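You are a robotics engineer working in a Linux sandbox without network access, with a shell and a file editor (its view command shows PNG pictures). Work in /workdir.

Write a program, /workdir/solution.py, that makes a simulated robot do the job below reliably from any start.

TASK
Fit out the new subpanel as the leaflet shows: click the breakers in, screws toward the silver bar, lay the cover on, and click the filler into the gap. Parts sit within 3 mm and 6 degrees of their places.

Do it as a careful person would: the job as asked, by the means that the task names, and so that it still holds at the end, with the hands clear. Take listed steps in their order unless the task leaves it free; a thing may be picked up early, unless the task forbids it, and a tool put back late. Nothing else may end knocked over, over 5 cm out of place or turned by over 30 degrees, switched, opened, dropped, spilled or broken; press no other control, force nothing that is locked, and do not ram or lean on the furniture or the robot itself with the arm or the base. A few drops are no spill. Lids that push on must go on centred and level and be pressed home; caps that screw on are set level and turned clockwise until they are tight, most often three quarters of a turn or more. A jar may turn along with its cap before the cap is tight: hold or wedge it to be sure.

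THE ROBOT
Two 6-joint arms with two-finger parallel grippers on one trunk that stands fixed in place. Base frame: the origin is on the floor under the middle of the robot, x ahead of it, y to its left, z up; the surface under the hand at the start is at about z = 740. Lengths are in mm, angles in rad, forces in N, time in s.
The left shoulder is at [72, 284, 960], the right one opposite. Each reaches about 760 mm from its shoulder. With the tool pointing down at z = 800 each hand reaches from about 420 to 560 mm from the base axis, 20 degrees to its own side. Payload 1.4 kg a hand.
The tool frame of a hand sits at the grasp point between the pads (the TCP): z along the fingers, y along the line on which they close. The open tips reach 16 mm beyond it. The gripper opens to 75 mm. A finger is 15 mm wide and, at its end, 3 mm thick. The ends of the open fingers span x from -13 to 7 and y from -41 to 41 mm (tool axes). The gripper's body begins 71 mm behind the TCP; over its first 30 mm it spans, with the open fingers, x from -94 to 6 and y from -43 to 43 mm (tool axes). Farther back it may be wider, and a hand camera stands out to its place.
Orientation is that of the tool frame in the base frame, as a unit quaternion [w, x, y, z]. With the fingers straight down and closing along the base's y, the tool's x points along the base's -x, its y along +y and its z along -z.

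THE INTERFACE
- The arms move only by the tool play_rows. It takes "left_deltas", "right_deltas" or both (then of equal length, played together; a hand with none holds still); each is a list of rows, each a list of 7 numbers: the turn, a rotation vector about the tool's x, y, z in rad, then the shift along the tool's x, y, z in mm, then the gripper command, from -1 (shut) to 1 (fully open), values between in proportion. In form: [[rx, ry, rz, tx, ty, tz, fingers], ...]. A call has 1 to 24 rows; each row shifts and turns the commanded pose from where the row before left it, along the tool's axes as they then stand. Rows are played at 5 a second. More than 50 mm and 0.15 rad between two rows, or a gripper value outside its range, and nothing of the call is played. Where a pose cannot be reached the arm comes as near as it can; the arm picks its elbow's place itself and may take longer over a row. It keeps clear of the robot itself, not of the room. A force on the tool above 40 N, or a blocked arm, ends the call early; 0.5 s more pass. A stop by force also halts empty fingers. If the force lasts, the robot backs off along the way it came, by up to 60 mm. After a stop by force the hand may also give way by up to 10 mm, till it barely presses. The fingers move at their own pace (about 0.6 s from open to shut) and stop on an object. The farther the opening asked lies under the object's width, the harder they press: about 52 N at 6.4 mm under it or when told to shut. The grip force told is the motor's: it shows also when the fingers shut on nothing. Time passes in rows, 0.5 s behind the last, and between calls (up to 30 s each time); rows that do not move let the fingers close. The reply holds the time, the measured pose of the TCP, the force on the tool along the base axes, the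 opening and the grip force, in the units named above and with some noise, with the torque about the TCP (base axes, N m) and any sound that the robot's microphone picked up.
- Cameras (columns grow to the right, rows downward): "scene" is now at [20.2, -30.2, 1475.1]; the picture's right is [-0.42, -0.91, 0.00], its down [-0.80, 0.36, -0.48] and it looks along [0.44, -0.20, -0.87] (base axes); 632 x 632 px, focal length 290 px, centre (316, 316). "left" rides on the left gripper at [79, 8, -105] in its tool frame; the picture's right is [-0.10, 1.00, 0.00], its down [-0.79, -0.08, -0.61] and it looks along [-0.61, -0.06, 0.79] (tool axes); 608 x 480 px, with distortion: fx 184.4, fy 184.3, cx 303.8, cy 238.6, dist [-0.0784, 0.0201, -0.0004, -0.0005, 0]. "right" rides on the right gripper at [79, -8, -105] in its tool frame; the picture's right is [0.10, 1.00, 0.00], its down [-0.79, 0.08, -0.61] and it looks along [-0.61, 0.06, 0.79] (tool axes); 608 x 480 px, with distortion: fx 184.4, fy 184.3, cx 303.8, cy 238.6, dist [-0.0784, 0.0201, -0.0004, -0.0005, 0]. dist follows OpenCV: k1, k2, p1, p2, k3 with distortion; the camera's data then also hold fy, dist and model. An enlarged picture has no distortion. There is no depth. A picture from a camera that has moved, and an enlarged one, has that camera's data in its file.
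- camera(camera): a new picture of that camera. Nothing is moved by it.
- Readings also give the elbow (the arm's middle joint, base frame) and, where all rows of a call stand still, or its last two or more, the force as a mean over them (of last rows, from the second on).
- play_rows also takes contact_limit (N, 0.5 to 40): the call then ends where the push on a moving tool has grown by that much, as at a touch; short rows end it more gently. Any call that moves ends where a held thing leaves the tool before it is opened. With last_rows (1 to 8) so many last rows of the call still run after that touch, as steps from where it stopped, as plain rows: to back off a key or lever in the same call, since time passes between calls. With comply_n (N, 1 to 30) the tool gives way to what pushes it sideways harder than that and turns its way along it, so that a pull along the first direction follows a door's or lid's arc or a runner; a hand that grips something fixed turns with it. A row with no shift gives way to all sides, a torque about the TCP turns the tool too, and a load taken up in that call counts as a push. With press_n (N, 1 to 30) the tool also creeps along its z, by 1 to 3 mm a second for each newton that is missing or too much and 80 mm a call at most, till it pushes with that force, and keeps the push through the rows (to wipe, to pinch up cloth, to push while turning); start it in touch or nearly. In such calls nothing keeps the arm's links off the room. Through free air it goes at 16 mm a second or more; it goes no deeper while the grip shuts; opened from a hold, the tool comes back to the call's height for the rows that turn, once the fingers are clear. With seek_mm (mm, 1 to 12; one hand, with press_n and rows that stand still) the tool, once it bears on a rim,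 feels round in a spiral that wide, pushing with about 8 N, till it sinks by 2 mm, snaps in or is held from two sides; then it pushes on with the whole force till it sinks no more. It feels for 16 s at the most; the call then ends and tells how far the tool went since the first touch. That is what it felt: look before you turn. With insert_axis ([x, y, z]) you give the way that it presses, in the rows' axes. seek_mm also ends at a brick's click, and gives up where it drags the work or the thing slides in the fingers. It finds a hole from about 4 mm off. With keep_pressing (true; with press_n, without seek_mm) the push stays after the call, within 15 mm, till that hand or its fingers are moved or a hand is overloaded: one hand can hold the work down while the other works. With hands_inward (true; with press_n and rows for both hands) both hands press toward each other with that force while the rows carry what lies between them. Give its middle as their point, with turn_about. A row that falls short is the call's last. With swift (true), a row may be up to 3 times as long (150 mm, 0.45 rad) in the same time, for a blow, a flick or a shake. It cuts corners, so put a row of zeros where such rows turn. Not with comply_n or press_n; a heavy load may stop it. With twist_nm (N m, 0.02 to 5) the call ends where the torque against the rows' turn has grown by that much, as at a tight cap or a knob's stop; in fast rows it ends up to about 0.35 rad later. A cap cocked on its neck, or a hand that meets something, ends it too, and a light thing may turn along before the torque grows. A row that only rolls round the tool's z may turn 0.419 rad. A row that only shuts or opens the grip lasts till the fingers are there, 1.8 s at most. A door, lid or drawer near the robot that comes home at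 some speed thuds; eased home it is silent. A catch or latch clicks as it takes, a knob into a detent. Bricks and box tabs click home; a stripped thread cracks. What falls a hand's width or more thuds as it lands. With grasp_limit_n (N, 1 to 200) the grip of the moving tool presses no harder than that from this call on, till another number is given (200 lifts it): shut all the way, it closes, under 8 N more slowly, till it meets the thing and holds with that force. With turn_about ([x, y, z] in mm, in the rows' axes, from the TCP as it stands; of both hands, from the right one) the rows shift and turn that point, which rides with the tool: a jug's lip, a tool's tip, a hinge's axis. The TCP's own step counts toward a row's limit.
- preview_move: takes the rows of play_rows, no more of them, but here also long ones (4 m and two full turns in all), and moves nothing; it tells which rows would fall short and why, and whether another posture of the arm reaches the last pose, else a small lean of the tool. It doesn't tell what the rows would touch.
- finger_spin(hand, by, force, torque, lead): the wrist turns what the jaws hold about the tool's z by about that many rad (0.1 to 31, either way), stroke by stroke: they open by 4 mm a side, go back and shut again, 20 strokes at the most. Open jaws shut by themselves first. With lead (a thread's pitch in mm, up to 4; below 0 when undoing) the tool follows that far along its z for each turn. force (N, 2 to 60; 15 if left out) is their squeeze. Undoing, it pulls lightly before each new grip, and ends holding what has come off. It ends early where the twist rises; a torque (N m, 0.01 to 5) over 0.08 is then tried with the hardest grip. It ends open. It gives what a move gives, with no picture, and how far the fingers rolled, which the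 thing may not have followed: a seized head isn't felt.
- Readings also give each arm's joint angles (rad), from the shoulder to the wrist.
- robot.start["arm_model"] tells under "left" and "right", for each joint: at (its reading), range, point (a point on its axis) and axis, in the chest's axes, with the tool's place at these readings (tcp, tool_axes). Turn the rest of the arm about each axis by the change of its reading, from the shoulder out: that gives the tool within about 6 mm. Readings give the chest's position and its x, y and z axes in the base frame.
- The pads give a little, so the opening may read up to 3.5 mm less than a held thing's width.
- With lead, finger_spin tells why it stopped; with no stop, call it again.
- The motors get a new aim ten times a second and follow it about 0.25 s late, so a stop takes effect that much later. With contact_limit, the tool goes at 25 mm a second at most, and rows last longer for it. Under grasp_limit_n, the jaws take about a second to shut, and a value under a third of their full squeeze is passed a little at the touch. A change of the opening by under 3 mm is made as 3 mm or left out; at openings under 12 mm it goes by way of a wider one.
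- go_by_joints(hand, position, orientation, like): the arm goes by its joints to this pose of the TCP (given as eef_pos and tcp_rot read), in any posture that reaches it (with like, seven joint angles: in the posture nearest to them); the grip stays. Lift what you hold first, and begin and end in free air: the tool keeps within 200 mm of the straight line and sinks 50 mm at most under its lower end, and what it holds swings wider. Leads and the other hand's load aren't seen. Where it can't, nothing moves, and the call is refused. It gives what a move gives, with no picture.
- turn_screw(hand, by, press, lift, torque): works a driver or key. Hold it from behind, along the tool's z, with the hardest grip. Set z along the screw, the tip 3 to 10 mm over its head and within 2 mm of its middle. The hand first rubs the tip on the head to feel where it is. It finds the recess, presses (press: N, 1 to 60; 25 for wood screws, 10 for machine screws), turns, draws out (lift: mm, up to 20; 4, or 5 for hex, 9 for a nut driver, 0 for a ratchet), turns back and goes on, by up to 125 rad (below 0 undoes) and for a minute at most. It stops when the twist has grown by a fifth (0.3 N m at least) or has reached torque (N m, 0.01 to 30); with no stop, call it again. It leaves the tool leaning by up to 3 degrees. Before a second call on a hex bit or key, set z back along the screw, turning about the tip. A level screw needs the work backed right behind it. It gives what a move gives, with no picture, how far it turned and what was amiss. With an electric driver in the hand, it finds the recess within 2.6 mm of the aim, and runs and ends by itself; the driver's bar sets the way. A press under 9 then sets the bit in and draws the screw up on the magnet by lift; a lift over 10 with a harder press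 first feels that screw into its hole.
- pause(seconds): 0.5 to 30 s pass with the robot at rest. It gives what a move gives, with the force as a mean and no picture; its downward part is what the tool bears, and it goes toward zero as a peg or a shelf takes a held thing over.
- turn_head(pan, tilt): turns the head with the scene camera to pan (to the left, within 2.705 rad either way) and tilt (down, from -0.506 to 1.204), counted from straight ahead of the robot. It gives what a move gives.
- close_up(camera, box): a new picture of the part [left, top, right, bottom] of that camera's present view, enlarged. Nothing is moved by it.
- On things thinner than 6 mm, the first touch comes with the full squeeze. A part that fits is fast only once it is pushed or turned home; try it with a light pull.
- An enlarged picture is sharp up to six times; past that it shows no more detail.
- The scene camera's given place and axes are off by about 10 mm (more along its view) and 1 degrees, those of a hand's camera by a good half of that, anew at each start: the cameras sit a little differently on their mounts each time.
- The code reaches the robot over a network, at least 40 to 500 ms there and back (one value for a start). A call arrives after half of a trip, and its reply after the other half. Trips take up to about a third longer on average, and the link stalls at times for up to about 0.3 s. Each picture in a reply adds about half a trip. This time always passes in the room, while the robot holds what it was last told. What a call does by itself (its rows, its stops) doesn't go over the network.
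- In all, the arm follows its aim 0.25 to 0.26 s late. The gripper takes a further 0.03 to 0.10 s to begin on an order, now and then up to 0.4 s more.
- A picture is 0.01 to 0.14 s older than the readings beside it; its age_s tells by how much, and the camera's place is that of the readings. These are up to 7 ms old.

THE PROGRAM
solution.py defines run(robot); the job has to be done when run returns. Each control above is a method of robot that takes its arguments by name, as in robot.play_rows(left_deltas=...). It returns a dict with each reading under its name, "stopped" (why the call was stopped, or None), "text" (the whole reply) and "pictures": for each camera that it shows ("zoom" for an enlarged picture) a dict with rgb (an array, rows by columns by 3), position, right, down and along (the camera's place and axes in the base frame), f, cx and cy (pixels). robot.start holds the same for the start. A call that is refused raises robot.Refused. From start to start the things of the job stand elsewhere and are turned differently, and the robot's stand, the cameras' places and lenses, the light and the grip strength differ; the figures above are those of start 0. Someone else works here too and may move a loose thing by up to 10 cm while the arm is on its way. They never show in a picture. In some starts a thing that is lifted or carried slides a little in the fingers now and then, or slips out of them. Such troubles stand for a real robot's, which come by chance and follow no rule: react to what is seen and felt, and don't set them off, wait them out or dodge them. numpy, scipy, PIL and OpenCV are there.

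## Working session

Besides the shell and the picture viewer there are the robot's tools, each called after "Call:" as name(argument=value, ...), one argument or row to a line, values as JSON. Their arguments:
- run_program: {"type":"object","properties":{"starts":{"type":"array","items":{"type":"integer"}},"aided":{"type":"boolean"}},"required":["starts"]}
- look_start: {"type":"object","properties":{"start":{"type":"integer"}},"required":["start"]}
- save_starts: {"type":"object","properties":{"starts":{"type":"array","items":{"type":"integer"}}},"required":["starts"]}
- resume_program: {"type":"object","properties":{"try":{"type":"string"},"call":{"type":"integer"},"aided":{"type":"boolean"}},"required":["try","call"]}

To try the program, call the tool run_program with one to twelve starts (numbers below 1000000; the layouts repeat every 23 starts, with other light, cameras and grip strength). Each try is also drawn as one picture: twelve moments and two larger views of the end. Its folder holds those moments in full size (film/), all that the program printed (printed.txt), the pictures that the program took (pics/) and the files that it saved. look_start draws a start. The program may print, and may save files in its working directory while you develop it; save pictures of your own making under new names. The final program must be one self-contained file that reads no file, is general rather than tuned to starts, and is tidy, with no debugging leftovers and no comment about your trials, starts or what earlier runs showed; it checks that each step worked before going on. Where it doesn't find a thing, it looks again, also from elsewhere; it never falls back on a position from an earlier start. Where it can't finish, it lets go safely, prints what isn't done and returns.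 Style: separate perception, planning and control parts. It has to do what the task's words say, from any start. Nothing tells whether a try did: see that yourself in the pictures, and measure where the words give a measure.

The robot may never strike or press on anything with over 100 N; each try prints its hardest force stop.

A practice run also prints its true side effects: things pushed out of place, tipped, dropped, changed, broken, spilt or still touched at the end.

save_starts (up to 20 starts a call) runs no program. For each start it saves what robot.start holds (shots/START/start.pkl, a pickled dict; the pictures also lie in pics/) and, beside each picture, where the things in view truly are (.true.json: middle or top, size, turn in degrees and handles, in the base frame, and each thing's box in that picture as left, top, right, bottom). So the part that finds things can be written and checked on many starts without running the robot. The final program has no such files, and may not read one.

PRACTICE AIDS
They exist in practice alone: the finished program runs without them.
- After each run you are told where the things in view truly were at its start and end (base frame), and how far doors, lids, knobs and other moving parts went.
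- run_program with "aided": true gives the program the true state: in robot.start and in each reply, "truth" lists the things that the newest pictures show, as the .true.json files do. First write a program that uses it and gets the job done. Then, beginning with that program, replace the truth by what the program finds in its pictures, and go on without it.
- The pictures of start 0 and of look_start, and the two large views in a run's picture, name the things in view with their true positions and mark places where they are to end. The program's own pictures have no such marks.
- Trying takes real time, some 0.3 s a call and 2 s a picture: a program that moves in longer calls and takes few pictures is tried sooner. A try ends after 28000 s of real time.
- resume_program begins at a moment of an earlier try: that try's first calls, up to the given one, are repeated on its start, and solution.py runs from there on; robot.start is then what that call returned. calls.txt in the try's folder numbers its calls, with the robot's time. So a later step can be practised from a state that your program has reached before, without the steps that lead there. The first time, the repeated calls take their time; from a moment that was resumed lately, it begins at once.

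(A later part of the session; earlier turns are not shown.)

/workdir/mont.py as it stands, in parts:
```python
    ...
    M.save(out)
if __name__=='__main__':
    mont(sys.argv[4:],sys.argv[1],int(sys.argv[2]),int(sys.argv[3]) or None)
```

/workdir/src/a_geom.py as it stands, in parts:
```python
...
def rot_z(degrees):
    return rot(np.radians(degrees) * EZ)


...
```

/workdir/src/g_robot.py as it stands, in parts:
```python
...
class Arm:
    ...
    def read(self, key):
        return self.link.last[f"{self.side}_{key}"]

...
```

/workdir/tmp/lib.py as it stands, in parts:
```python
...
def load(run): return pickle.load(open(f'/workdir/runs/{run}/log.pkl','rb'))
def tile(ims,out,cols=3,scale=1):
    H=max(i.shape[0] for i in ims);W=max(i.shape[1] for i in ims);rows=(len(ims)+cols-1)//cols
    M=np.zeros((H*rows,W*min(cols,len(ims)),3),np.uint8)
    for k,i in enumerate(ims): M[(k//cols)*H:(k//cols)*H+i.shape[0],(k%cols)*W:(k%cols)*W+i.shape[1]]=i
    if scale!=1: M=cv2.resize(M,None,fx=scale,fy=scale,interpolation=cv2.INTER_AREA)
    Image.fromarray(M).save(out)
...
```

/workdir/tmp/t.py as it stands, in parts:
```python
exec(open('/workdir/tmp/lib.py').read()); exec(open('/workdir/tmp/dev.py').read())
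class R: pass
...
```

```bash
cd /workdir; cat src/h_eyes.py src/i_plan.py src/j_route.py
```

```text
# ======================================================================================
# Perception: looking with a hand's camera
# ======================================================================================

RESTING = np.r_[0.3, 0.3, 0.4, np.radians([0.3, 0.3, 0.3])]


def zoom_box(lens, local, least):
    """The part of a picture that holds some points given in the camera's frame."""
    size = np.array([lens.width, lens.height], float)
    pixels = np.clip(lens.pixels(local[local[:, 2] > 0.35 * np.linalg.norm(local, axis=1)]), 0, size)
    if not len(pixels):
        return None
    share = np.clip((np.ptp(pixels, axis=0) / size).max(), least, 0.9)
    middle = np.clip((pixels.min(0) + pixels.max(0)) / 2, share * size / 2, (1 - share / 2) * size)
    return [*(middle - share * size / 2), *(middle + share * size / 2)]


def padded(points, margin):
    return (points[:, None] + margin * np.concatenate([np.eye(3), -np.eye(3)])).reshape(-1, 3)


def calibrate_mount(arm):
    """Find the camera's true place on the hand from the outline of the fingers."""
    view = arm.snapshot([204, 170, 404, 328])
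    view.T, outline = arm.mount_told, finger_outline(arm.read("finger_gap"))
    depths = [pose(None, view.T[:3, 2] * d) for d in range(-18, 19, 3)]
    fit = max((fit_shape(view, outline, T, freedom(6, 0.4), (8, 4, 3), pivot=view.T[:3, 3], prior=np.eye(4))
               for _, T in EdgeMaps(view, 3).best_shifts(outline, depths, 80)[:4]), key=lambda f: f.score)
    if fit.score > 0.6:
        arm.mount = inv(fit.T) @ arm.mount_told
    return fit.score > 0.6


class Eyes:
    """Keeps the belief about the things in step with what the hands' cameras see."""

    def __init__(self, belief, things):
        self.belief, self.things = belief, things
        self.rng = np.random.default_rng(0)

    def screens(self, arm, view, but):
        """Solids that may hide a thing from this camera."""
        solids = [moved_solids(hand_solids(arm.read("finger_gap")), view.tool)]
        for thing in self.things:
            if thing is not but and thing is not arm.load and np.linalg.norm(thing.middle - view.T[:3, 3]) < 450:
                solids.append(moved_solids(thing.shape.solids, thing.T, 1.0))
        if arm.load is not None and arm.load is not but:
            solids.append(moved_solids(arm.load.shape.solids, view.tool @ arm.hold, 1.0))
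        return np.concatenate(solids)

    def shoot(self, arm, points, margin):
        camera = arm.pose() @ arm.mount
        return arm.snapshot(zoom_box(arm.lens, apply(inv(camera), padded(points, margin)), 0.25))

    def doubt(self, arm, thing):
        return np.linalg.norm(self.belief.relation(arm, thing, RESTING)[1][:, :3], 2)

    def look(self, arm, thing, view=None):
        """Find a resting thing near where it is expected."""
        if view is None:
            view = self.shoot(arm, apply(thing.T, thing.shape.corners), 20 + 2.5 * self.doubt(arm, thing))
        H, spread = self.belief.relation(arm, thing, RESTING)
        doubt = self.doubt(arm, thing)
        T, shape, pivot = thing.T, thing.shape, thing.middle
        solids = self.screens(arm, view, thing)
        span = 3.5 * doubt * view.f[0] / np.linalg.norm(pivot - view.T[:3, 3])
        starts = [T]
        if span > 8:
            trials = [T] + [nudged(T, x @ spread, pivot) for x in self.rng.normal(size=(30, 6))]
            starts += [found for _, found in EdgeMaps(view, 3).best_shifts(shape, trials, span, solids)[:3]]
        refine = lambda start, reaches: fit_shape(view, shape, start, spread, reaches, solids, pivot, T)
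        merit = lambda fit: fit.score - 0.004 * fit.step @ fit.step
        fit = max((refine(start, (8, 4, 3)) for start in starts), key=merit)
        if thing.kind == "panel":
            slides = [shifted(fit.T, fit.T[:3, 0] * d) for d in np.arange(-30, 30.1, 0.75)]
            best = slides[Edges(view, shape, fit.T, 0, solids).ratings(slides).argmax()]
            fit = max(fit, refine(best, (3, 2)), key=merit)
        note("look", view, shape, fit, solids, f"{arm.side} {thing.kind} doubt {doubt:.1f} step {np.linalg.norm(fit.step):.1f}")
        if merit(fit) < 0.4:
            return None
        self.belief.absorb(H, spread, fit.step, fit.information)
        arm.aim(view)
        return view

    def look_in_hand(self, arm, view=None, doubt=1.0):
        """Find how the load sits between the fingers."""
        shape = arm.load.shape
        if view is None:
            view = self.shoot(arm, apply(arm.pose() @ arm.hold, shape.corners), 15)
        T, axes, pivot = view.tool @ arm.hold, view.tool[:3, :3], apply(view.tool, [3, 0, TIP - 6])
        spread = freedom((2 * doubt, 0.4, 2 * doubt), (1, 3 * doubt, 1), axes)
        solids = self.screens(arm, view, arm.load)
        trials = [nudged(T, x @ spread, pivot) for x in self.rng.normal(size=(12, 6))]
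        starts = [T] + [found for _, found in EdgeMaps(view, 3).best_shifts(shape, trials, 10, solids)[:2]]
        merit = lambda fit: fit.score - 0.004 * fit.step @ fit.step
        fit = max((fit_shape(view, shape, start, spread, (8, 4, 3), solids, pivot, T) for start in starts), key=merit)
        note("hand", view, shape, fit, solids, f"{arm.side} {arm.load.kind} moved {twist_between(arm.hold, inv(view.tool) @ fit.T, np.array([3, 0, TIP - 6.]))* [1, 1, 1, 57.3, 57.3, 57.3]}")
        if merit(fit) < 0.35:
            return None
        arm.hold = inv(view.tool) @ fit.T
        return view
# ======================================================================================
# Planning: clearance and paths
# ======================================================================================

class Obstacles:
    """The table and a set of boxes above it."""

    def __init__(self, blocks):
        self.middles, self.halves, self.axes = (
            np.array([getattr(b, key) for b in blocks], np.float32) for key in ("middle", "half", "axes"))
        self.reach = np.einsum("bij,bj->bi", np.abs(self.axes), self.halves)

    def clearance(self, centres, radii, cap=30.0, table=True):
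        """For each row of spheres the least room left, up to the cap."""
        room = np.full(centres.shape[:2], cap, np.float32)
        if table:
            room = np.minimum(room, centres[..., 2] - radii - TABLE)
        flat, room = centres.reshape(-1, 3).astype(np.float32), room.reshape(-1)
        radii = np.broadcast_to(radii, centres.shape[:2]).reshape(-1)
        low, high = (flat - radii[:, None]).min(0) - cap, (flat + radii[:, None]).max(0) + cap
        for k in np.flatnonzero(((self.middles + self.reach > low) & (self.middles - self.reach < high)).all(1)):
            d = np.abs((flat - self.middles[k]) @ self.axes[k]) - self.halves[k]
            outside = np.maximum(d, 0)
            depth = np.sqrt(np.einsum("pi,pi->p", outside, outside)) + np.minimum(d.max(1), 0)
            room = np.minimum(room, depth - radii)
        return room.reshape(centres.shape[:2]).min(1)

    def room(self, poses, spheres, **options):
        """The same for spheres that ride with each of a stack of poses."""
        centres = spheres[:, :3] @ poses[:, :3, :3].transpose(0, 2, 1) + poses[:, None, :3, 3]
        return self.clearance(centres, spheres[:, 3], **options)


def filled(shape, size=14.0):
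    """Spheres that fill a shape's blocks."""
    spheres = []
    for block in shape.blocks:
        radius = min(block.half.min(), size / 2)
        lines = [np.linspace(radius - h, h - radius, 1 + int(np.ceil(2 * (h - radius) / size))) for h in block.half]
        grid = np.stack(np.meshgrid(*lines), -1).reshape(-1, 3)
        spheres.append(np.column_stack([block.middle + grid @ block.axes.T, np.full(len(grid), radius)]))
    return np.concatenate(spheres)


def joint_line(a, b, step=0.06):
    return a + np.linspace(0, 1, 2 + int(np.abs(b - a).max() / step))[:, None] * (b - a)


def find_path(arm, obstacles, spheres, goal, rng, margin=14.0):
    """Tool poses along straight lines in joint space from where the arm is to the goal, or None."""
    start, end = arm.solve(np.array([arm.pose(), goal]))[0]

    def room(line):
        poses = arm.place(line)
        links, radii = link_spheres(arm.solve(poses)[3])
        return np.minimum(obstacles.room(poses, spheres), obstacles.clearance(links, radii, table=False))

    ends = np.array([start, end])
    tips, slack = arm.place(ends)[:, :3, 3], room(ends) - 1.5

    def clear(a, b):
        line = joint_line(a, b, 0.03)
        away = np.linalg.norm(arm.place(line)[:, None, :3, 3] - tips, axis=-1)
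        return (room(line) >= np.minimum((slack + 0.15 * away).min(1), margin)).all()

    def lifted(q, amount):
        return np.clip(q + amount * np.array([0, -0.45, 0.1, 0.05, 0, 0]), *(arm.kin.limits + [0.05, -0.05]).T)

    routes = [[]] + [[lifted(start, a), lifted(end, a)] for a in (0.3, 0.6, 1.0, 1.5)]
    for k in range(150):
        spread = np.array([0.1, 0.15, 0.25, 0.25, 0.2, 0.3]) * (0.4 + k / 75)
        routes.append([lifted(q + rng.normal(size=6) * spread, rng.uniform(0.2, 1.5)) for q in ends])
    for route in routes:
        stops = [start, *route, end]
        if all(clear(a, b) for a, b in zip(stops, stops[1:])):
            line = np.concatenate([joint_line(a, b, 0.09)[1:] for a, b in zip(stops, stops[1:])])
            return [*arm.place(line[:-1]), goal]
    return None
# ======================================================================================
# Planning: grasps, and routes of a part from grasp to grasp by way of the table
# ======================================================================================

PAD = np.array([3.0, 0.0, TIP - 5])
BACK_OFF = 35.0


class Grasp:
    """The tool's pose in a part's frame, closing across a block of it."""

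    def __init__(self, block, axis, approach, flip, anchor, retreat, others, spare=16.0):
        closing = np.eye(3)[axis] * (-1 if flip else 1)
        R = np.column_stack([np.cross(closing, approach), closing, approach])
        self.T, self.width = pose(R, anchor - R @ PAD), 2 * block.half[axis]
        self.opening = min(self.width + spare, OPEN)
        spheres = np.concatenate([hand_spheres(self.width), hand_spheres(self.opening)])
        for _ in range(6):
            room = min((b.depth(apply(self.T, spheres[:, :3])) - spheres[:, 3]).min() for b in others)
            self.T = shifted(self.T, retreat * max(1.2 - room, 0))
        lines = [[m] if k == axis else np.arange(m - h + 0.5, m + h, 1.0)
                 for k, (m, h) in enumerate(zip(block.middle, block.half))]
        x, _, z = apply(inv(self.T), np.stack(np.meshgrid(*lines), -1).reshape(-1, 3)).T
        self.area = np.count_nonzero((z < TIP - 1) & (z > -12) & (x < 8) & (x > finger_back(z)))
        self.penalty = 0.0


def breaker_grasps(shape):
    body, nose, toggle = shape.blocks
    grasps = []
    for flip in (False, True):
        for lean in (0, 12, 24, 35, 45, 52, 58, 66, 78, 90):
            for side in (1, -1) if lean else (1,):
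                approach = rot_y(side * lean) @ -EZ
                depth = np.sin(np.radians(lean)) * (nose.half[0] - 15.5)
                grasps.append(Grasp(nose, 1, approach, flip, np.array([side * depth, 0, 56]), EZ, [body, toggle]))
        for side in (1, -1):
            for end in (1, -1):
                for lean in (0, 20, 35, 48):
                    approach = rot_z(side * end * lean) @ (-side * EX)
                    anchor = np.array([side * (body.half[0] - 13), end * 27, 26])
                    grasps.append(Grasp(body, 2, approach, flip, anchor, end * EY, [nose, toggle]))
                    grasps[-1].penalty = 0.2
    for grasp in grasps:
        grasp.penalty += max(0, 130 - grasp.area) / 100
    return [g for g in grasps if g.area >= 95]


def rests_of(shape, may_lie):
    """The ways that a part stands on the table, with its middle over the origin."""
    rests = []
    for R in [np.eye(3)] + ([rot_y(90), rot_y(90) @ rot_z(180)] if may_lie else []):
        middle, lowest = R @ shape.middle, (shape.corners @ R.T)[:, 2].min()
        rests.append(pose(R, [-middle[0], -middle[1], TABLE - lowest]))
    return np.array(rests)


def shortfall(value, least, ample):
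    """A cost that grows as a margin shrinks, and has no bound under the least one."""
    return np.where(value < least, np.inf, np.maximum(ample - value, 0) ** 2 / (ample - least) ** 2)


def backed(poses, distance):
    return shifted(poses, -distance * poses[..., :3, 2])


def guarded(opening):
    """The hand's spheres, with more to spare round its body than round its fingertips."""
    spheres = hand_spheres(opening)
    spheres[:, 3] += np.clip(-spheres[:, 2] / 25, 0, 4)
    return spheres


def strain(arm, tools, lift=25.0):
    """The cost of working at each of a stack of tool poses, by the arm's reach and joints."""
    cost = np.zeros(len(tools))
    for poses in (tools, backed(tools, BACK_OFF), raised(tools, lift)):
        alive = np.isfinite(cost)
        if alive.any():
            _, reach, turn, _ = arm.solve(poses[alive])
            cost[alive] = np.maximum(cost[alive], 0.6 * shortfall(reach, 4, 30) + 0.6 * shortfall(turn, 0.05, 0.25))
    return cost


def crowding(arm, obstacles, tools, opening):
    """The cost of working at each of a stack of tool poses, by the room round hand and arm."""
    spheres = guarded(opening)
    room = np.min([obstacles.room(backed(tools, d), spheres) for d in (0, BACK_OFF / 2, BACK_OFF)], 0)
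    links = obstacles.clearance(*link_spheres(arm.solve(tools)[3]), table=False)
    return 0.8 * shortfall(np.minimum(room, links), 2, 9)


class Router:
    """Finds the cheapest series of picks and set-downs that brings a part to a goal."""

    def __init__(self, arms, shape, grasps, may_lie, spots):
        self.shape, self.body = shape, filled(shape)
        self.holds = [(arm, grasp) for arm in arms for grasp in grasps]
        rests = rests_of(shape, may_lie)
        turned = np.array([pose(rot_z(yaw)) for yaw in range(0, 360, 20)])
        level = Obstacles([Block(sym(1), sym(1), sym(1))])
        self.places, self.strain = [], []
        for rest in rests:
            places = np.concatenate([shifted(turned @ rest, [x, y, 0]) for x, y in spots])
            costs = np.full((len(places), len(self.holds)), np.inf, np.float32)
            for k, (arm, grasp) in enumerate(self.holds):
                room = level.room((rest @ grasp.T)[None], guarded(grasp.opening))[0]
                near = np.linalg.norm(places[:, :2, 3] - arm.kin.base[:2], axis=1) < 640
                if room >= 2:
                    costs[near, k] = strain(arm, places[near] @ grasp.T) + grasp.penalty + 0.8 * shortfall(room, 2, 9)
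            useful = np.isfinite(costs).sum(1) > 1
            self.places.append(places[useful])
            self.strain.append(costs[useful])
        self.places, self.strain = np.concatenate(self.places), np.concatenate(self.strain)

    def costs_at(self, T, obstacles, lift=25.0, among=None):
        """The cost of each hold with the part at one pose."""
        costs = np.full(len(self.holds), np.inf)
        for k in range(len(costs)) if among is None else np.flatnonzero(np.isfinite(among)):
            arm, grasp = self.holds[k]
            tool = (T @ grasp.T)[None]
            if tool[0, 2, 2] < -0.2:
                cost = strain(arm, tool, lift)[0] + grasp.penalty
                if np.isfinite(cost):
                    costs[k] = cost + crowding(arm, obstacles, tool, grasp.opening)[0]
        return costs

    def route(self, start, goal, obstacles):
        """From the costs of the holds at start and goal: the total cost and the (hold, place) steps."""
        free = obstacles.room(self.places, np.array([[*self.shape.middle, 0]]), cap=200, table=False)
        radius = np.sort(np.ptp(self.shape.corners, axis=0))[1] / 2
        rows = np.flatnonzero(free > radius + 12)
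        costs = self.strain[rows] + (0.3 * np.maximum(radius + 90 - free[rows], 0) / 80)[:, None]
        checked = set()
        for _ in range(400):
            to_go, choices = [goal], []
            for _ in range(4):
                leave = costs + to_go[-1]
                via = costs + (leave.min(1) + 1.0)[:, None]
                choices.append((via.argmin(0), leave.argmin(1)))
                to_go.append(via.min(0))
            totals = start + np.array(to_go)
            depth, hold = np.unravel_index(totals.argmin(), totals.shape)
            if not np.isfinite(totals.min()):
                break
            steps = []
            for place_for, hold_for in choices[:depth][::-1]:
                steps.append((hold, place_for[hold]))
                hold = hold_for[place_for[hold]]
            unchecked = [row for _, row in steps if row not in checked]
            if not unchecked:
                return totals.min(), [(self.holds[k], self.places[rows[row]]) for k, row in steps] + [(self.holds[hold], None)]
            for row in unchecked:
                checked.add(row)
                T = self.places[rows[row]]
                fits = obstacles.room(T[None], self.body, table=False)[0] > 15
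                costs[row] = np.maximum(costs[row], self.costs_at(T, obstacles, among=costs[row])) if fits else np.inf
        return np.inf, []
```

```bash
cd /workdir; cat tmp/dev.py tmp/p.py tmp/lib.py m.py
```

```text
import pickle,time,os
np.set_printoptions(precision=2,suppress=True,linewidth=200)
DOWN=np.diag([-1.,1,-1]); _N=[0]
def note(tag,view,shape,fit,solids,text=''):
    _N[0]+=1
    print(f'#{_N[0]} {tag} {text} score {fit.score:.2f} sup {fit.support:.0f}')
    im=(255*(view.rgb/255.)**.7).astype(np.uint8).copy()
    for p in Edges(view,shape,fit.T,3,solids).pixels: cv2.circle(im,tuple(np.round(p*16).astype(int)),12,(0,255,0),-1,cv2.LINE_AA,4)
    cv2.putText(im,f'#{_N[0]} {tag} {fit.score:.2f}',(5,18),0,.6,(255,0,0),2)
    cv2.imwrite(f'n{_N[0]:03d}.jpg',im[:,:,::-1])
def truth_pose(t): return pose(rot_z(t['yaw']),[t['centre'][0],t['centre'][1],740])
def nose_grasp(half,phi,flip):
    R_=rot_y(phi)@DOWN@rot_z(180*flip)
    x=-np.sin(np.radians(phi))*4
    G=pose(R_,np.array([x,0,70.])-R_@[3,0,TIP-3])
    body=Block(sym(half),sym(38),(0,52)); sp=hand_spheres(42)
    for _ in range(4): G=raised(G,1.2-(body.depth(apply(G,sp[:,:3]))-sp[:,3]).min())
    return G
def lying(xy,heading,side,half):
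    R=rot_z(heading)@rot_y(90)@rot_z(0 if side>0 else 180)
    return pose(R,np.array([xy[0],xy[1],740+half])-R@[0,0,37.5])
class X:
    def __init__(s,robot):
        s.L=Link(robot); s.B=Belief(); s.A={h:Arm(s.L,s.B,h) for h in('left','right')}; s.things=[]; s.E=Eyes(s.B,s.things); s.rng=np.random.default_rng(0)
        tr=s.L.call('camera',camera='scene')['truth']
        for t in tr:
            n=t['name']
            if n=='new subpanel': th=s.panel=Thing(s.B,'panel',panel_shape(),truth_pose(t))
            elif 'cover' in n: th=s.cover=Thing(s.B,'cover',cover_shape(),truth_pose(t))
            elif 'filler' in n: th=s.filler=Thing(s.B,'filler',filler_shape(),truth_pose(t))
            else:
                half=25.2 if 'double' in n else 12.6
                th=Thing(s.B,n.split()[0],breaker_shape(half),lying(t['centre'],0,1,half) if t['tilt']>45 else truth_pose(t)); th.half=half
            th.put(th.T,1,1); s.things.append(th)
        for a in s.A.values(): print('mount',calibrate_mount(a),(a.mount-a.mount_told)[:3,3])
    def near(s,xy): return min(s.things,key=lambda t:np.linalg.norm(t.middle[:2]-xy))
    def obst(s,*but): return Obstacles([b.moved(t.T) for t in s.things if t not in but for b in t.shape.blocks]+[Block((760,1000),(-600,-50),(740,1020)),Block((-200,160),sym(420),(0,900))])
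    def go(s,a,T):
        q,re,tu,_=a.solve(T[None])
        if re[0]<0 or tu[0]<0: print('UNREACH',re,tu)
        sp=hand_spheres(a.opening)
        if a.load is not None: f=filled(a.load.shape); sp=np.concatenate([sp,np.column_stack([apply(a.hold,f[:,:3]),f[:,3]])])
        p=find_path(a,s.obst(a.load),sp,T,s.rng)
        if p is None: raise Exception('no path')
        r=a.follow(p)
        if r['stopped']: raise Exception(r['stopped'])
        a.settle(T)
    def say(s,a,r,tag=''):
        snd=[l for l in r['text'].split('\n') if not l.startswith(('left','right','chest','head','time'))]
        print(tag,'pos',a.pose()[:3,3].round(1),'F',a.read('force'),'gap',a.read('finger_gap'),(r['stopped'] or '')[:18],[l[:150] for l in snd if 'stopped in' not in l])
    def heading(s,a,th):
        v=s.E.shoot(a,th.middle[None],75); em=EdgeMaps(v,3); sol=s.E.screens(a,v,th); out=[]
        for side in (1,-1):
            c=em.best_shifts(th.shape,[lying(th.middle,h,side,th.half) for h in range(0,360,6)],40,sol,EZ)
            out+=[fit_shape(v,th.shape,T,freedom((8,8,3),(1,1,5)),(8,4,3),sol) for _,T in c[:2]]
        f=max(out,key=lambda f:f.score); z=f.T[:3,2]; side=-np.sign(f.T[2,0]); print('heading scores',[round(f.score,2) for f in out])
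        th.put(lying(th.middle,np.degrees(np.arctan2(z[1],z[0])),side,th.half),2,3); return s.E.look(a,th,v)
    def view_pose(s,a,p,h=130,tilt=10,back=30):
        d=p-a.kin.base; az=np.degrees(np.arctan2(d[1],d[0]))
        for b in range(back,400,10):
            T=pose(rot_z(az)@rot_y(-tilt)@DOWN,np.r_[p[:2],740+h]-rot_z(az)@[b,0,0])
            if a.solve(T[None])[1][0]>8: return T
    def calib(s,a):
        for p in ([-60,0,0],[60,-60,0]):
            s.go(a,s.view_pose(a,s.panel.middle+p,200,0,60)); s.E.look(a,s.panel)
    def pick(s,a,th,g,**kw):
        a.opening=g.opening; s.go(a,backed(th.T@g.T,BACK_OFF)); s.E.look(a,th)
        T=backed(th.T@g.T,16); a.follow([T]); a.settle(T); s.E.look(a,th)
        T=th.T@g.T; r=a.follow([T],step=8); a.settle(T); s.say(a,r,'at grasp'); print((inv(T)@a.pose())[:3,3])
        r=a.set_opening(0,**kw); r=a.still(2); s.say(a,r,'shut'); a.load=th; a.hold=inv(g.T)
        r=a.follow([raised(a.pose(),25)],step=10); s.say(a,r,'lifted'); s.E.look_in_hand(a)
    def put(s,a,P,g):
        th=a.load; s.go(a,raised(P@inv(a.hold),25)); s.E.look_in_hand(a); T=P@inv(a.hold)
        a.follow([raised(T,8)]); a.settle(raised(T,8))
        r=a.follow([raised(T,-10)],step=2,contact_limit=11); s.say(a,r,'down'); print('height',a.pose()[2,3]-T[2,3])
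        r=a.set_opening(g.opening); s.say(a,r,'open'); Q=a.pose()@a.hold; a.load=None
        th.put(shifted(P,np.r_[Q[:2,3]-P[:2,3],0]),4,3)
        a.follow([backed(a.pose(),BACK_OFF)],step=12); s.E.look(a,th)
def desc(g): 
    d=g.T[:3,2]; return ('N%+.0f'%np.degrees(np.arctan2(-d[0],-d[2])) if g.width<45 else 'H')+'/%d'%g.area
def run(robot):
    x=X(robot); a=x.A['right']; l=x.A['left']; E=x.E; pan=x.panel
    x.go(l,pose(rot_z(30)@DOWN,[300,450,950])); x.calib(a)
    mine=sorted([t for t in x.things if t.kind in('fifteen','twenty') and t.middle[1]<-300],key=lambda t:-np.linalg.norm(t.middle[:2]-[60,-300]))
    for th in mine:
        x.go(a,x.view_pose(a,th.middle,130,10,40)); x.heading(a,th)
    th=mine[-2]
    spots=[(u,v) for u in range(285,561,45) for v in range(-650,-300,45)]
    Ro=Router([a],th.shape,breaker_grasps(th.shape),True,spots)
    seat=lambda: pan.T@pose(None,[slot_x(4),15,16.5])
    while True:
        obs=x.obst(th); c,st=Ro.route(Ro.costs_at(th.T,obs),Ro.costs_at(seat(),obs,80),obs)
        print('%.2f'%c,[(desc(g),None if p is None else (apply(p,th.shape.middle)[:2].round().tolist(),'up' if p[2,2]>.9 else 'lie')) for (_,g),p in st])
        (_,g),P=st[0]; x.pick(a,th,g)
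        if P is None: break
        x.put(a,P,g)
        assert a.read('finger_gap')>5
    tool=lambda h,dx=0,dy=0,yaw=0: seat()@pose(rot_z(yaw),[dx,dy,h])@inv(a.hold)
    x.go(a,tool(80))
    for h in (45,20):
        v=E.look(a,pan); E.look_in_hand(a); a.follow([tool(h)]); a.settle(tool(h))
    for dx,dy,yaw in ((1.5,0,0),(-2.5,0,0),(4,0,0),(-7,0,0),(0,2,0),(0,-3.5,0),(0,5,0),(0,0,5)):
        a.follow([tool(18,dx,dy,yaw)]); E.look(a,pan); a.settle(tool(18,dx,dy,yaw),.4,.3); r0=(inv(seat())@a.pose()@a.hold)[:3,3]
        r=a.follow([tool(-3,dx,dy,yaw)],step=2,contact_limit=10); E.look(a,pan); E.look_in_hand(a)
        x.say(a,r,'TEST %s %s -> %s'%((dx,dy,yaw),r0,(inv(seat())@a.pose()@a.hold)[:3,3]))
        a.follow([raised(a.pose(),18)],step=5)
    a.settle(tool(18)); a.follow([tool(1)],step=3)
    down=(a.pose()[:3,:3].T@-EZ).tolist()
    for n in (6,10,14,18,24,30):
        r=a.still(4,press_n=n,insert_axis=down); x.say(a,r,'TEST press %d %s'%(n,(inv(seat())@a.pose()@a.hold)[:3,3]))
        if 'heard' in r['text']: break
    E.look(a,pan); E.look_in_hand(a)
    for h in (0,1,2,3,4):
        a.follow([tool(h)]); r=a.still(3); x.say(a,r,'TEST pull %d %s'%(h,(inv(seat())@a.pose()@a.hold)[:3,3]))
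    a.follow([tool(0)])
    a.set_opening(g.opening); a.load=None; th.put(seat(),1,1); a.follow([backed(a.pose(),50)],step=12); E.look(a,th)
    x.go(a,pose(rot_z(-40)@DOWN,[300,-500,950]))
    a=l; cov=x.cover
    for back in (220,200): x.go(a,x.view_pose(a,cov.middle,150,35,back)); E.look(a,cov)
    u=unit((cov.middle-a.kin.base)*[1,1,0]); az=np.degrees(np.arctan2(u[1],u[0])); R=rot_z(az)@rot_y(-40)@DOWN
    p=cov.middle-u*80; p[2]=749.5; T=pose(R,p-R@[3,0,TIP]); a.set_opening(0); x.go(a,raised(T,20)); E.look(a,cov)
    where=lambda: [(t['centre'],t['yaw']) for t in x.L.call('camera',camera='left')['truth'] if 'cover' in t['name']]
    a.follow([raised(T,3)]); a.settle(raised(T,3))
    for k in range(3):
        a.follow([raised(a.pose(),-4)],step=2); r=a.still(3); x.say(a,r,'TEST touch cover %.1f'%(a.pose()[2,3]-T[2,3]))
        r=a.follow([shifted(a.pose(),-u*30)],step=4); x.say(a,r,'TEST drag %s'%where())
    a.follow([raised(a.pose(),40)])
for _f in ('a_geom','b_kin','c_track','d_parts','e_hand','f_belief','i_plan','j_route','g_robot'): exec(open(f'/workdir/src/{_f}.py').read())
import pickle,json,time,sys,glob
from PIL import Image
np.set_printoptions(precision=2,suppress=True,linewidth=200)
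DOWN=np.diag([-1.,1,-1])
def quat_R(q): return Rotation.from_quat([q[1],q[2],q[3],q[0]]).as_matrix()
def load(run): return pickle.load(open(f'/workdir/runs/{run}/log.pkl','rb'))
def tile(ims,out,cols=3,scale=1):
    H=max(i.shape[0] for i in ims);W=max(i.shape[1] for i in ims);rows=(len(ims)+cols-1)//cols
    M=np.zeros((H*rows,W*min(cols,len(ims)),3),np.uint8)
    for k,i in enumerate(ims): M[(k//cols)*H:(k//cols)*H+i.shape[0],(k%cols)*W:(k%cols)*W+i.shape[1]]=i
    if scale!=1: M=cv2.resize(M,None,fx=scale,fy=scale,interpolation=cv2.INTER_AREA)
    Image.fromarray(M).save(out)
def gam(im,g=.6): return (255*(im/255.)**g).astype(np.uint8)
def draw(view,shape,T,im=None,col=(0,255,0),solids=None,scale=1,g=.7):
    if im is None: im=cv2.resize(gam(view.rgb,g),None,fx=scale,fy=scale,interpolation=cv2.INTER_CUBIC)
    e=Edges(view,shape,T,3,solids)
    for p in e.pixels: cv2.circle(im,tuple(np.round(((p+.5)*scale-.5)*16).astype(int)),10,col,-1,cv2.LINE_AA,4)
    return im
def truth_pose(t): return pose(rot_z(t['yaw']),[t['centre'][0],t['centre'][1],740])
def calibrate(view,mount,opening):
    v=view; v.T=mount; sh=finger_outline(opening); em=EdgeMaps(v,3)
    c=em.best_shifts(sh,[pose(None,mount[:3,2]*d) for d in range(-15,16,3)],70)
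    f=max((fit_shape(v,sh,T,freedom(5,.5),(8,4,3),pivot=mount[:3,3],prior=np.eye(4)) for s,T in c[:3]),key=lambda f:f.score)
    return inv(f.T)@mount,f.score
import sys,glob
from PIL import Image
run=glob.glob(f'/workdir/runs/{sys.argv[1]}*')[0]; cols=int(sys.argv[2]); W=int(sys.argv[3]); ids=[]
for a in sys.argv[4:]:
    if '-' in a: x,y=a.split('-'); ids+=range(int(x),int(y)+1)
    else: ids.append(int(a))
ims=[Image.open(f'{run}/n{i:03d}.jpg') for i in ids]; H=int(W*480/608)
M=Image.new('RGB',(W*min(cols,len(ims)),H*((len(ims)+cols-1)//cols)))
for k,i in enumerate(ims): M.paste(i.resize((W,H),Image.LANCZOS),((k%cols)*W,(k//cols)*H))
M.save('/workdir/tmp/a.png')
```

View /workdir/start0/pics/000_scene.png

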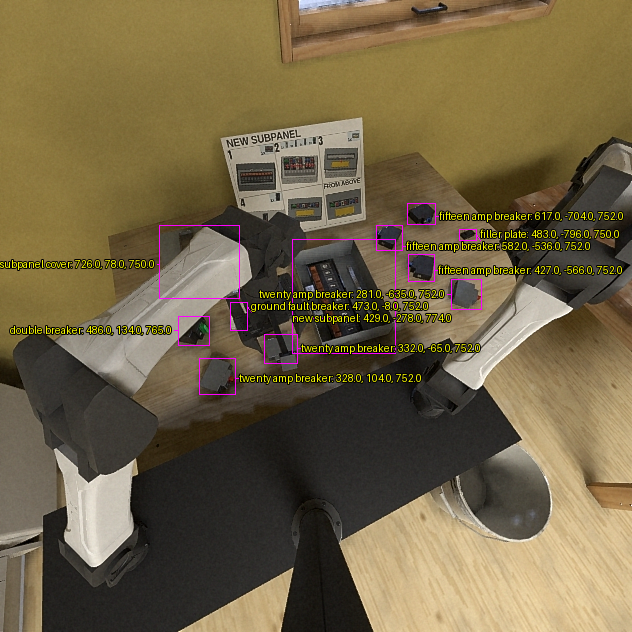

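```bash
cd /workdir; python - <<'E'
import json,glob
for n in range(12):
    f=sorted(glob.glob(f'shots/{n}/pics/*scene*.true.json'))
    if not f: continue
    d=json.load(open(f[0]))
    print('START',n)
    L=d if isinstance(d,list) else d.get('things',d)
    for t in L:
        print('  ',{k:(v) for k,v in t.items() if k not in('box',)})
    if n==1: break
E
ls runs/004_start0 runs/003_start7; ls runs/004_start0/pics | head -40
```

```text
START 0
   {'name': 'new subpanel', 'centre': [429.0, -278.0, 774.0], 'size': [304.0, 200.0, 69.0], 'yaw': -6.0, 'tilt': 0, 'foot_top_z': [740.0, 809.0]}
   {'name': 'subpanel cover', 'centre': [726.0, 78.0, 750.0], 'size': [314.0, 210.0, 21.0], 'yaw': -5.0, 'tilt': 0, 'foot_top_z': [740.0, 761.0]}
   {'name': 'double breaker', 'centre': [486.0, 134.0, 765.0], 'size': [50.0, 76.0, 75.0], 'yaw': -97.0, 'tilt': 90, 'foot_top_z': [740.0, 790.0]}
   {'name': 'twenty amp breaker', 'centre': [328.0, 104.0, 752.0], 'size': [25.0, 76.0, 75.0], 'yaw': -103.0, 'tilt': 90, 'foot_top_z': [740.0, 765.0]}
   {'name': 'fifteen amp breaker', 'centre': [582.0, -536.0, 752.0], 'size': [25.0, 76.0, 75.0], 'yaw': 64.0, 'tilt': 90, 'foot_top_z': [740.0, 765.0]}
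   {'name': 'ground fault breaker', 'centre': [473.0, -8.0, 752.0], 'size': [25.0, 76.0, 75.0], 'yaw': -87.0, 'tilt': 90, 'foot_top_z': [740.0, 765.0]}
   {'name': 'twenty amp breaker', 'centre': [332.0, -65.0, 752.0], 'size': [25.0, 76.0, 75.0], 'yaw': -158.0, 'tilt': 90, 'foot_top_z': [740.0, 765.0]}
   {'name': 'fifteen amp breaker', 'centre': [617.0, -704.0, 752.0], 'size': [25.0, 76.0, 75.0], 'yaw': -145.0, 'tilt': 90, 'foot_top_z': [740.0, 765.0]}
   {'name': 'fifteen amp breaker', 'centre': [427.0, -566.0, 752.0], 'size': [25.0, 76.0, 75.0], 'yaw': 78.0, 'tilt': 90, 'foot_top_z': [740.0, 765.0]}
   {'name': 'twenty amp breaker', 'centre': [281.0, -635.0, 752.0], 'size': [25.0, 76.0, 75.0], 'yaw': -108.0, 'tilt': 90, 'foot_top_z': [740.0, 765.0]}
   {'name': 'filler plate', 'centre': [483.0, -796.0, 750.0], 'size': [25.0, 50.0, 20.0], 'yaw': -177.0, 'tilt': 0, 'foot_top_z': [740.0, 760.0]}
START 1
   {'name': 'new subpanel', 'centre': [586.0, -29.0, 774.0], 'size': [304.0, 200.0, 69.0], 'yaw': 82.0, 'tilt': 0, 'foot_top_z': [740.0, 809.0]}
   {'name': 'subpanel cover', 'centre': [743.0, 353.0, 750.0], 'size': [314.0, 210.0, 21.0], 'yaw': -62.0, 'tilt': 0, 'foot_top_z': [740.0, 761.0]}
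   {'name': 'double breaker', 'centre': [358.0, 256.0, 765.0], 'size': [50.0, 76.0, 75.0], 'yaw': -146.0, 'tilt': 90, 'foot_top_z': [740.0, 790.0]}
   {'name': 'twenty amp breaker', 'centre': [486.0, 331.0, 752.0], 'size': [25.0, 76.0, 75.0], 'yaw': 6.0, 'tilt': 90, 'foot_top_z': [740.0, 765.0]}
   {'name': 'fifteen amp breaker', 'centre': [595.0, -497.0, 752.0], 'size': [25.0, 76.0, 75.0], 'yaw': -126.0, 'tilt': 90, 'foot_top_z': [740.0, 765.0]}
   {'name': 'ground fault breaker', 'centre': [414.0, 144.0, 752.0], 'size': [25.0, 76.0, 75.0], 'yaw': -69.0, 'tilt': 90, 'foot_top_z': [740.0, 765.0]}
   {'name': 'twenty amp breaker', 'centre': [378.0, 43.0, 752.0], 'size': [25.0, 76.0, 75.0], 'yaw': 12.0, 'tilt': 90, 'foot_top_z': [740.0, 765.0]}
   {'name': 'fifteen amp breaker', 'centre': [382.0, -92.0, 752.0], 'size': [25.0, 76.0, 75.0], 'yaw': -11.0, 'tilt': 90, 'foot_top_z': [740.0, 765.0]}
   {'name': 'fifteen amp breaker', 'centre': [456.0, -258.0, 752.0], 'size': [25.0, 76.0, 75.0], 'yaw': 47.0, 'tilt': 90, 'foot_top_z': [740.0, 765.0]}
   {'name': 'twenty amp breaker', 'centre': [405.0, -441.0, 752.0], 'size': [25.0, 76.0, 75.0], 'yaw': 7.0, 'tilt': 90, 'foot_top_z': [740.0, 765.0]}
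   {'name': 'filler plate', 'centre': [557.0, -359.0, 750.0], 'size': [25.0, 50.0, 20.0], 'yaw': 75.0, 'tilt': 0, 'foot_top_z': [740.0, 760.0]}
runs/003_start7:
calls.txt
film
film.png
pics
printed.txt
solution.py

runs/004_start0:
calls.txt
film
film.png
pics
printed.txt
solution.py
000_left.json
000_left.png
000_right.json
000_right.png
000_scene.json
000_scene.png
001_zoom.json
001_zoom.png
```

```bash
cd /workdir; cat > tmp/maps.py <<'E'
exec(open('/workdir/tmp/lib.py').read())
ims=[]
def alltruth(n):
    out={}
    for f in sorted(glob.glob(f'/workdir/shots/{n}/pics/*.true.json')):
        d=json.load(open(f)); L=d if isinstance(d,list) else d.get('things',d)
        for t in L: out[(t['name'],tuple(t['centre']))]=t
    return list(out.values())
if __name__=='__main__':
  for n in range(12):
    im=np.full((420,640,3),255,np.uint8); S=.42
    P=lambda x,y:(int(280-(y)*S),int(410-x*S))
    for c in ((60,300),(60,-300)):
        for r in (600,700): cv2.circle(im,P(*c),int(r*S),(200,200,255),1)
    for t in alltruth(n):
        sx,sy=t['size'][:2]
        if t['tilt']>45: sx=75
        R=rot_z(t['yaw'])[:2,:2]; c=np.array(t['centre'][:2])
        col={'twenty':(255,0,0),'fifteen':(0,0,255),'ground':(200,150,0),'double':(0,160,0),'filler':(200,0,200)}.get(t['name'].split()[0],(0,0,0))
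        if t['tilt']>45: cv2.circle(im,P(*c),int(42*S),col,2)
        else:
            pts=np.array([P(*(c+R@[a*sx/2,b*sy/2])) for a,b in((1,1),(1,-1),(-1,-1),(-1,1))]); cv2.polylines(im,[pts],True,col,2)
            if sx>200: cv2.line(im,P(*(c+R@[-100,-70])),P(*(c+R@[100,-70])),(150,150,0),3); cv2.circle(im,P(*(c+R@[-114,15])),4,(0,160,0),-1)
    cv2.putText(im,str(n),(5,25),0,1,(0,0,0),2); ims.append(im)
    print(n,len(alltruth(n)),[(t['name'][:6],t['centre'][:2],t['yaw']) for t in alltruth(n) if 'panel' in t['name'] or 'filler' in t['name']])
  tile(ims,'/workdir/tmp/a.png',3)
E
python tmp/maps.py
```

```text
0 11 [('new su', [429.0, -278.0], -6.0), ('subpan', [726.0, 78.0], -5.0), ('filler', [483.0, -796.0], -177.0)]
1 11 [('new su', [586.0, -29.0], 82.0), ('subpan', [743.0, 353.0], -62.0), ('filler', [557.0, -359.0], 75.0)]
2 11 [('new su', [395.0, -198.0], -173.0), ('subpan', [684.0, 155.0], 110.0), ('filler', [410.0, -597.0], -142.0)]
3 11 [('new su', [591.0, -60.0], -94.0), ('subpan', [789.0, 340.0], 135.0), ('filler', [433.0, -569.0], -52.0)]
4 11 [('new su', [553.0, -74.0], -93.0), ('subpan', [735.0, 283.0], -174.0), ('filler', [626.0, -475.0], 73.0)]
5 11 [('new su', [455.0, -227.0], -10.0), ('subpan', [776.0, 146.0], -95.0), ('filler', [723.0, -606.0], -125.0)]
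6 11 [('new su', [578.0, -34.0], -88.0), ('subpan', [782.0, 345.0], 74.0), ('filler', [629.0, -439.0], -76.0)]
7 11 [('new su', [543.0, -116.0], 86.0), ('subpan', [681.0, 338.0], 84.0), ('filler', [543.0, -316.0], 89.0)]
8 11 [('new su', [370.0, -201.0], 5.0), ('subpan', [737.0, 116.0], 117.0), ('filler', [553.0, -729.0], -21.0)]
9 11 [('new su', [595.0, -61.0], -84.0), ('subpan', [778.0, 352.0], -7.0), ('filler', [346.0, -350.0], 127.0)]
10 11 [('new su', [422.0, -249.0], -7.0), ('subpan', [725.0, 192.0], 83.0), ('filler', [562.0, -414.0], 39.0)]
11 11 [('new su', [492.0, -245.0], 170.0), ('subpan', [743.0, 167.0], 23.0), ('filler', [554.0, -683.0], -59.0)]
```

View /workdir/tmp/a.png

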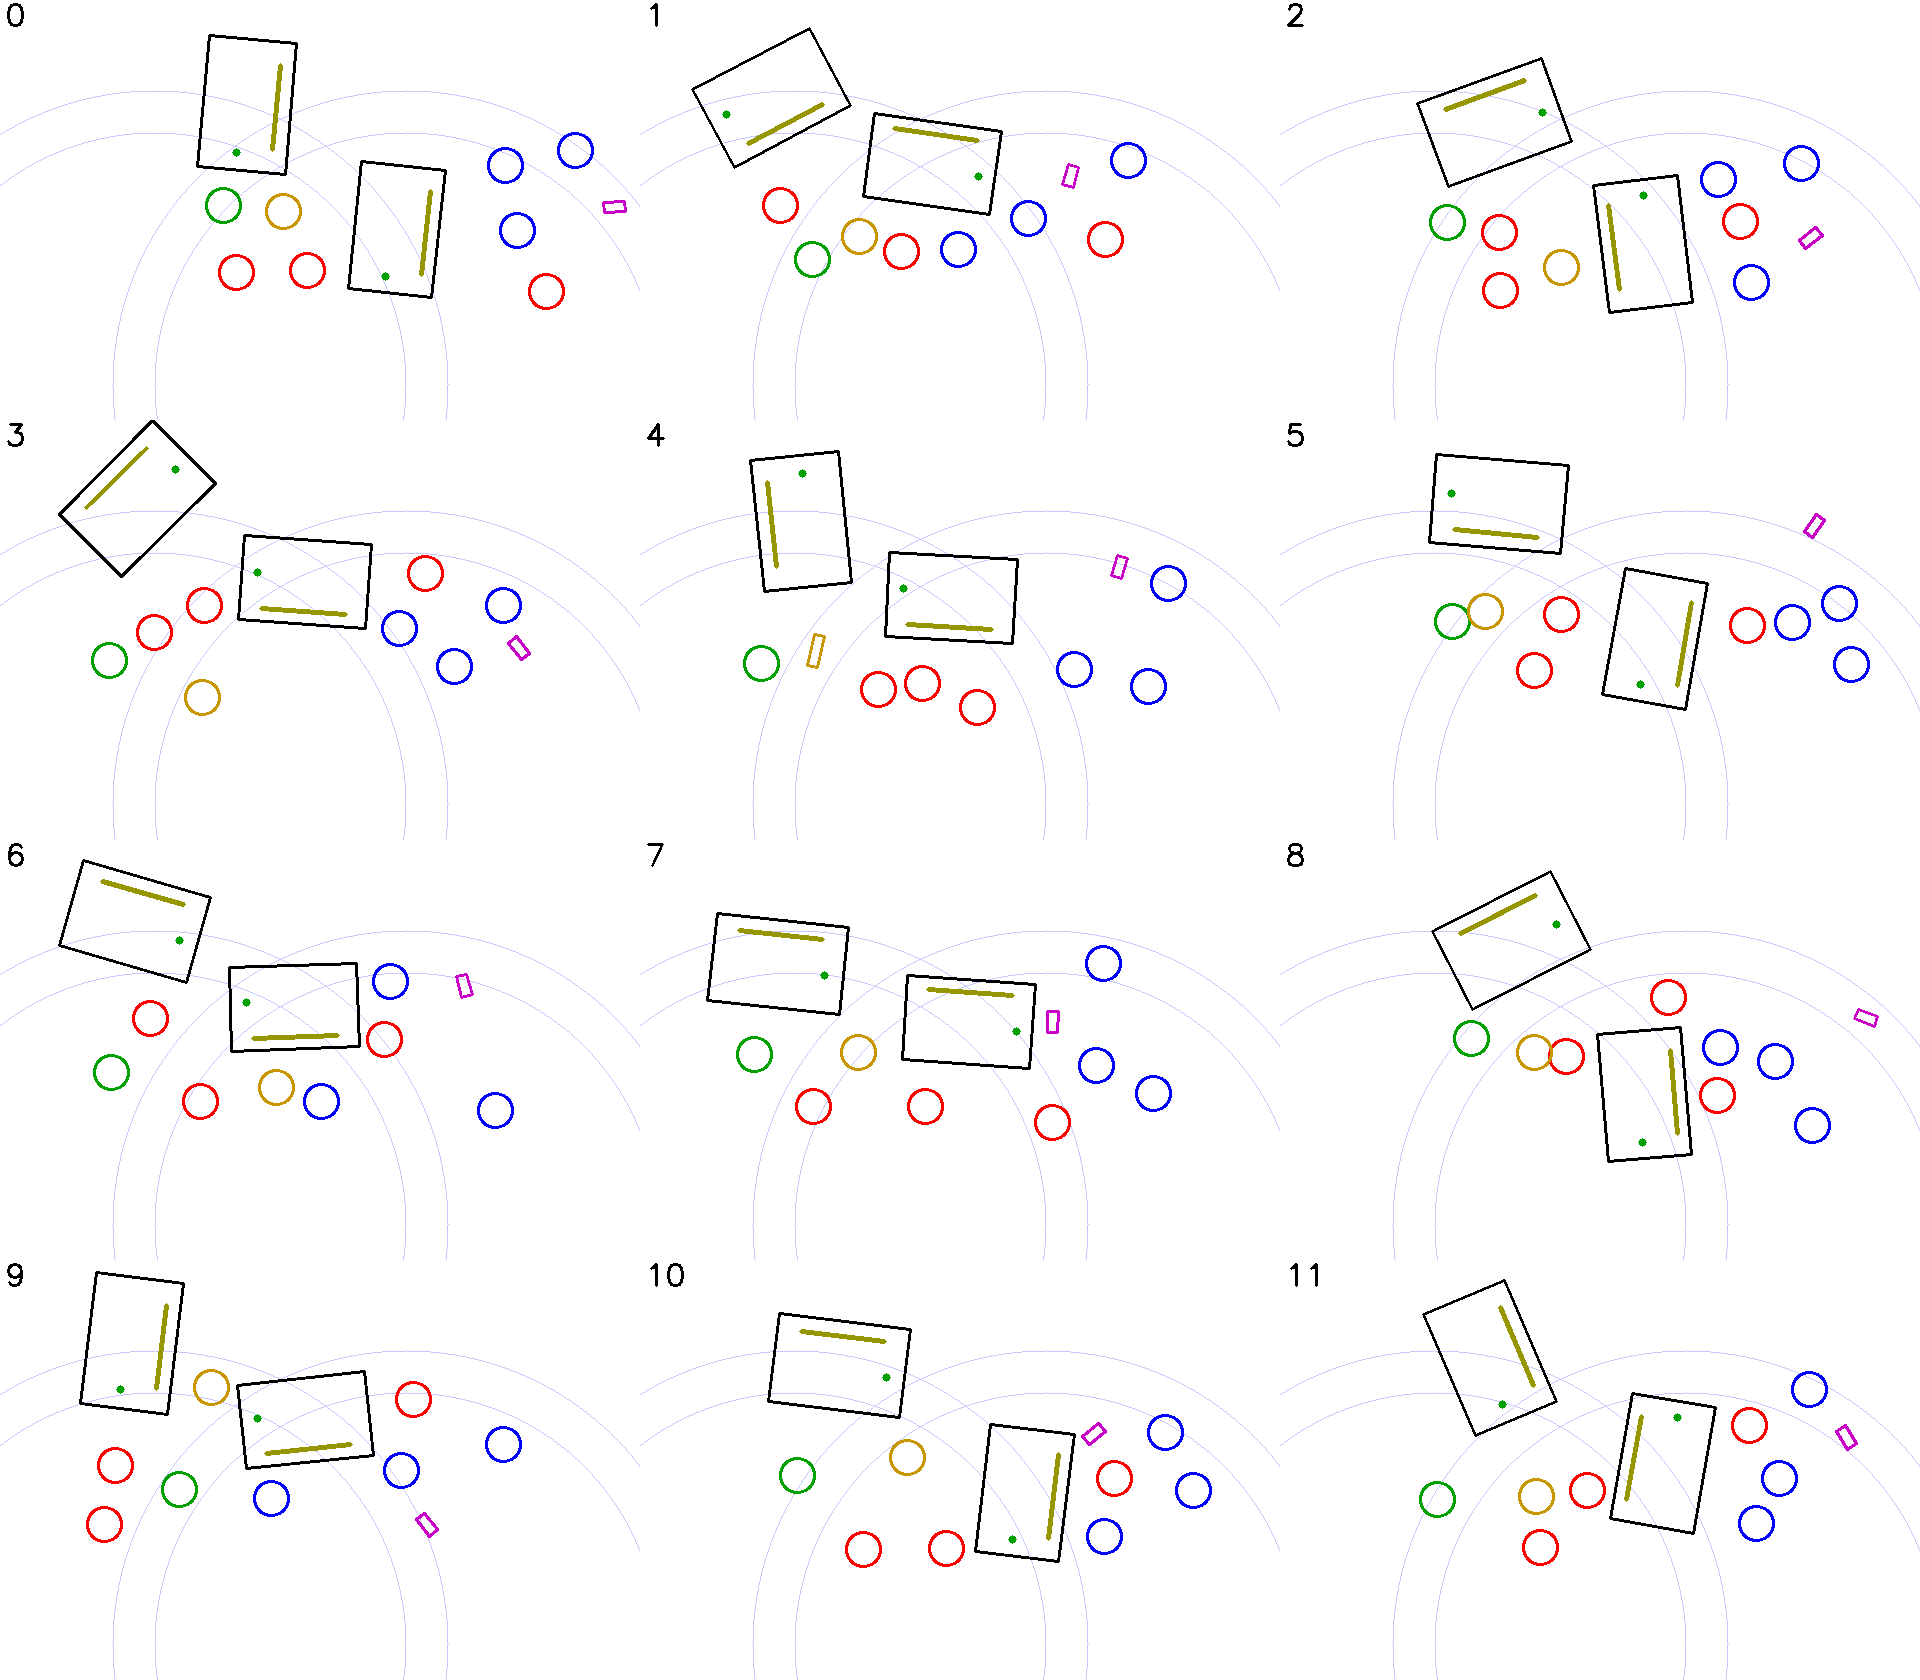

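```bash
cd /workdir; grep -n "TEST press\|TEST pull" runs/013_start10/printed.txt | cut -c1-220; grep -n "" runs/013_start10/calls.txt | sed -n '165,205p' | cut -c1-100
```

```text
70:TEST press 6 [-0.46  0.08 -0.08] pos [ 388.3 -228.5  825.5] F [0.5, -0.8, 6.4] gap 41.2  []
71:TEST press 10 [-0.56  0.21 -0.57] pos [ 388.2 -228.5  825. ] F [-0.3, -1.6, 8.5] gap 41.2  []
72:TEST press 14 [-0.65  0.62 -1.07] pos [ 388.2 -228.4  824.5] F [4.5, -2.1, 14.7] gap 41.2  []
73:TEST press 18 [-1.08  0.66 -1.53] pos [ 388.  -228.3  824. ] F [1.6, -2.4, 17.2] gap 41.2  []
74:TEST press 24 [-2.52  0.21 -2.61] pos [ 386.7 -228.6  822.9] F [1.0, -1.4, 23.1] gap 41.2  []
75:TEST press 30 [-5.32 -0.86 -4.4 ] pos [ 384.4 -229.2  821.1] F [-0.3, -2.3, 26.9] gap 41.2  []
78:TEST pull 0 [ 0.01  0.25 -0.4 ] pos [ 388.7 -228.7  825.3] F [1.0, -3.4, 25.0] gap 41.2  []
79:TEST pull 1 [-0.13  0.27 -0.22] pos [ 388.6 -228.5  825.5] F [3.5, -3.0, 23.5] gap 41.2  []
80:TEST pull 2 [1.12 0.53 0.45] pos [ 389.3 -228.5  826.1] F [3.9, -3.4, 19.9] gap 41.2  []
81:TEST pull 3 [1.42 0.44 0.84] pos [ 389.3 -228.6  826.5] F [4.1, -2.0, 17.6] gap 41.2  []
82:TEST pull 4 [1.57 0.42 1.42] pos [ 389.8 -228.7  827.1] F [-2.4, -2.9, 8.5] gap 41.2  []
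165:165 214.4 s play_rows
166:166 216.0 s play_rows
167:167 217.7 s play_rows
168:168 219.4 s play_rows
169:169 221.1 s play_rows
170:170 221.4 s close_up
171:171 222.1 s close_up
172:172 223.4 s play_rows
173:173 224.9 s play_rows
174:174 226.0 s play_rows
175:175 227.4 s play_rows
176:176 228.6 s play_rows
177:177 230.0 s play_rows
178:178 231.2 s play_rows
179:179 232.6 s play_rows
180:180 233.7 s play_rows
181:181 235.2 s play_rows
182:182 236.2 s play_rows
183:183 239.0 s play_rows
184:184 240.8 s play_rows
185:185 241.2 s close_up
186:186 244.4 s play_rows
187:187 245.5 s play_rows
188:188 246.5 s play_rows
189:189 247.6 s play_rows
190:190 250.5 s play_rows
191:191 251.6 s play_rows
192:192 252.7 s play_rows
193:193 253.7 s play_rows
194:194 254.1 s close_up
195:195 255.7 s play_rows
196:196 256.8 s play_rows
197:197 257.9 s play_rows
198:198 258.9 s play_rows
199:199 259.3 s close_up
200:200 261.4 s play_rows
201:201 263.5 s play_rows
202:202 264.6 s play_rows
203:203 265.7 s play_rows
204:204 266.8 s play_rows
205:205 267.1 s close_up
```

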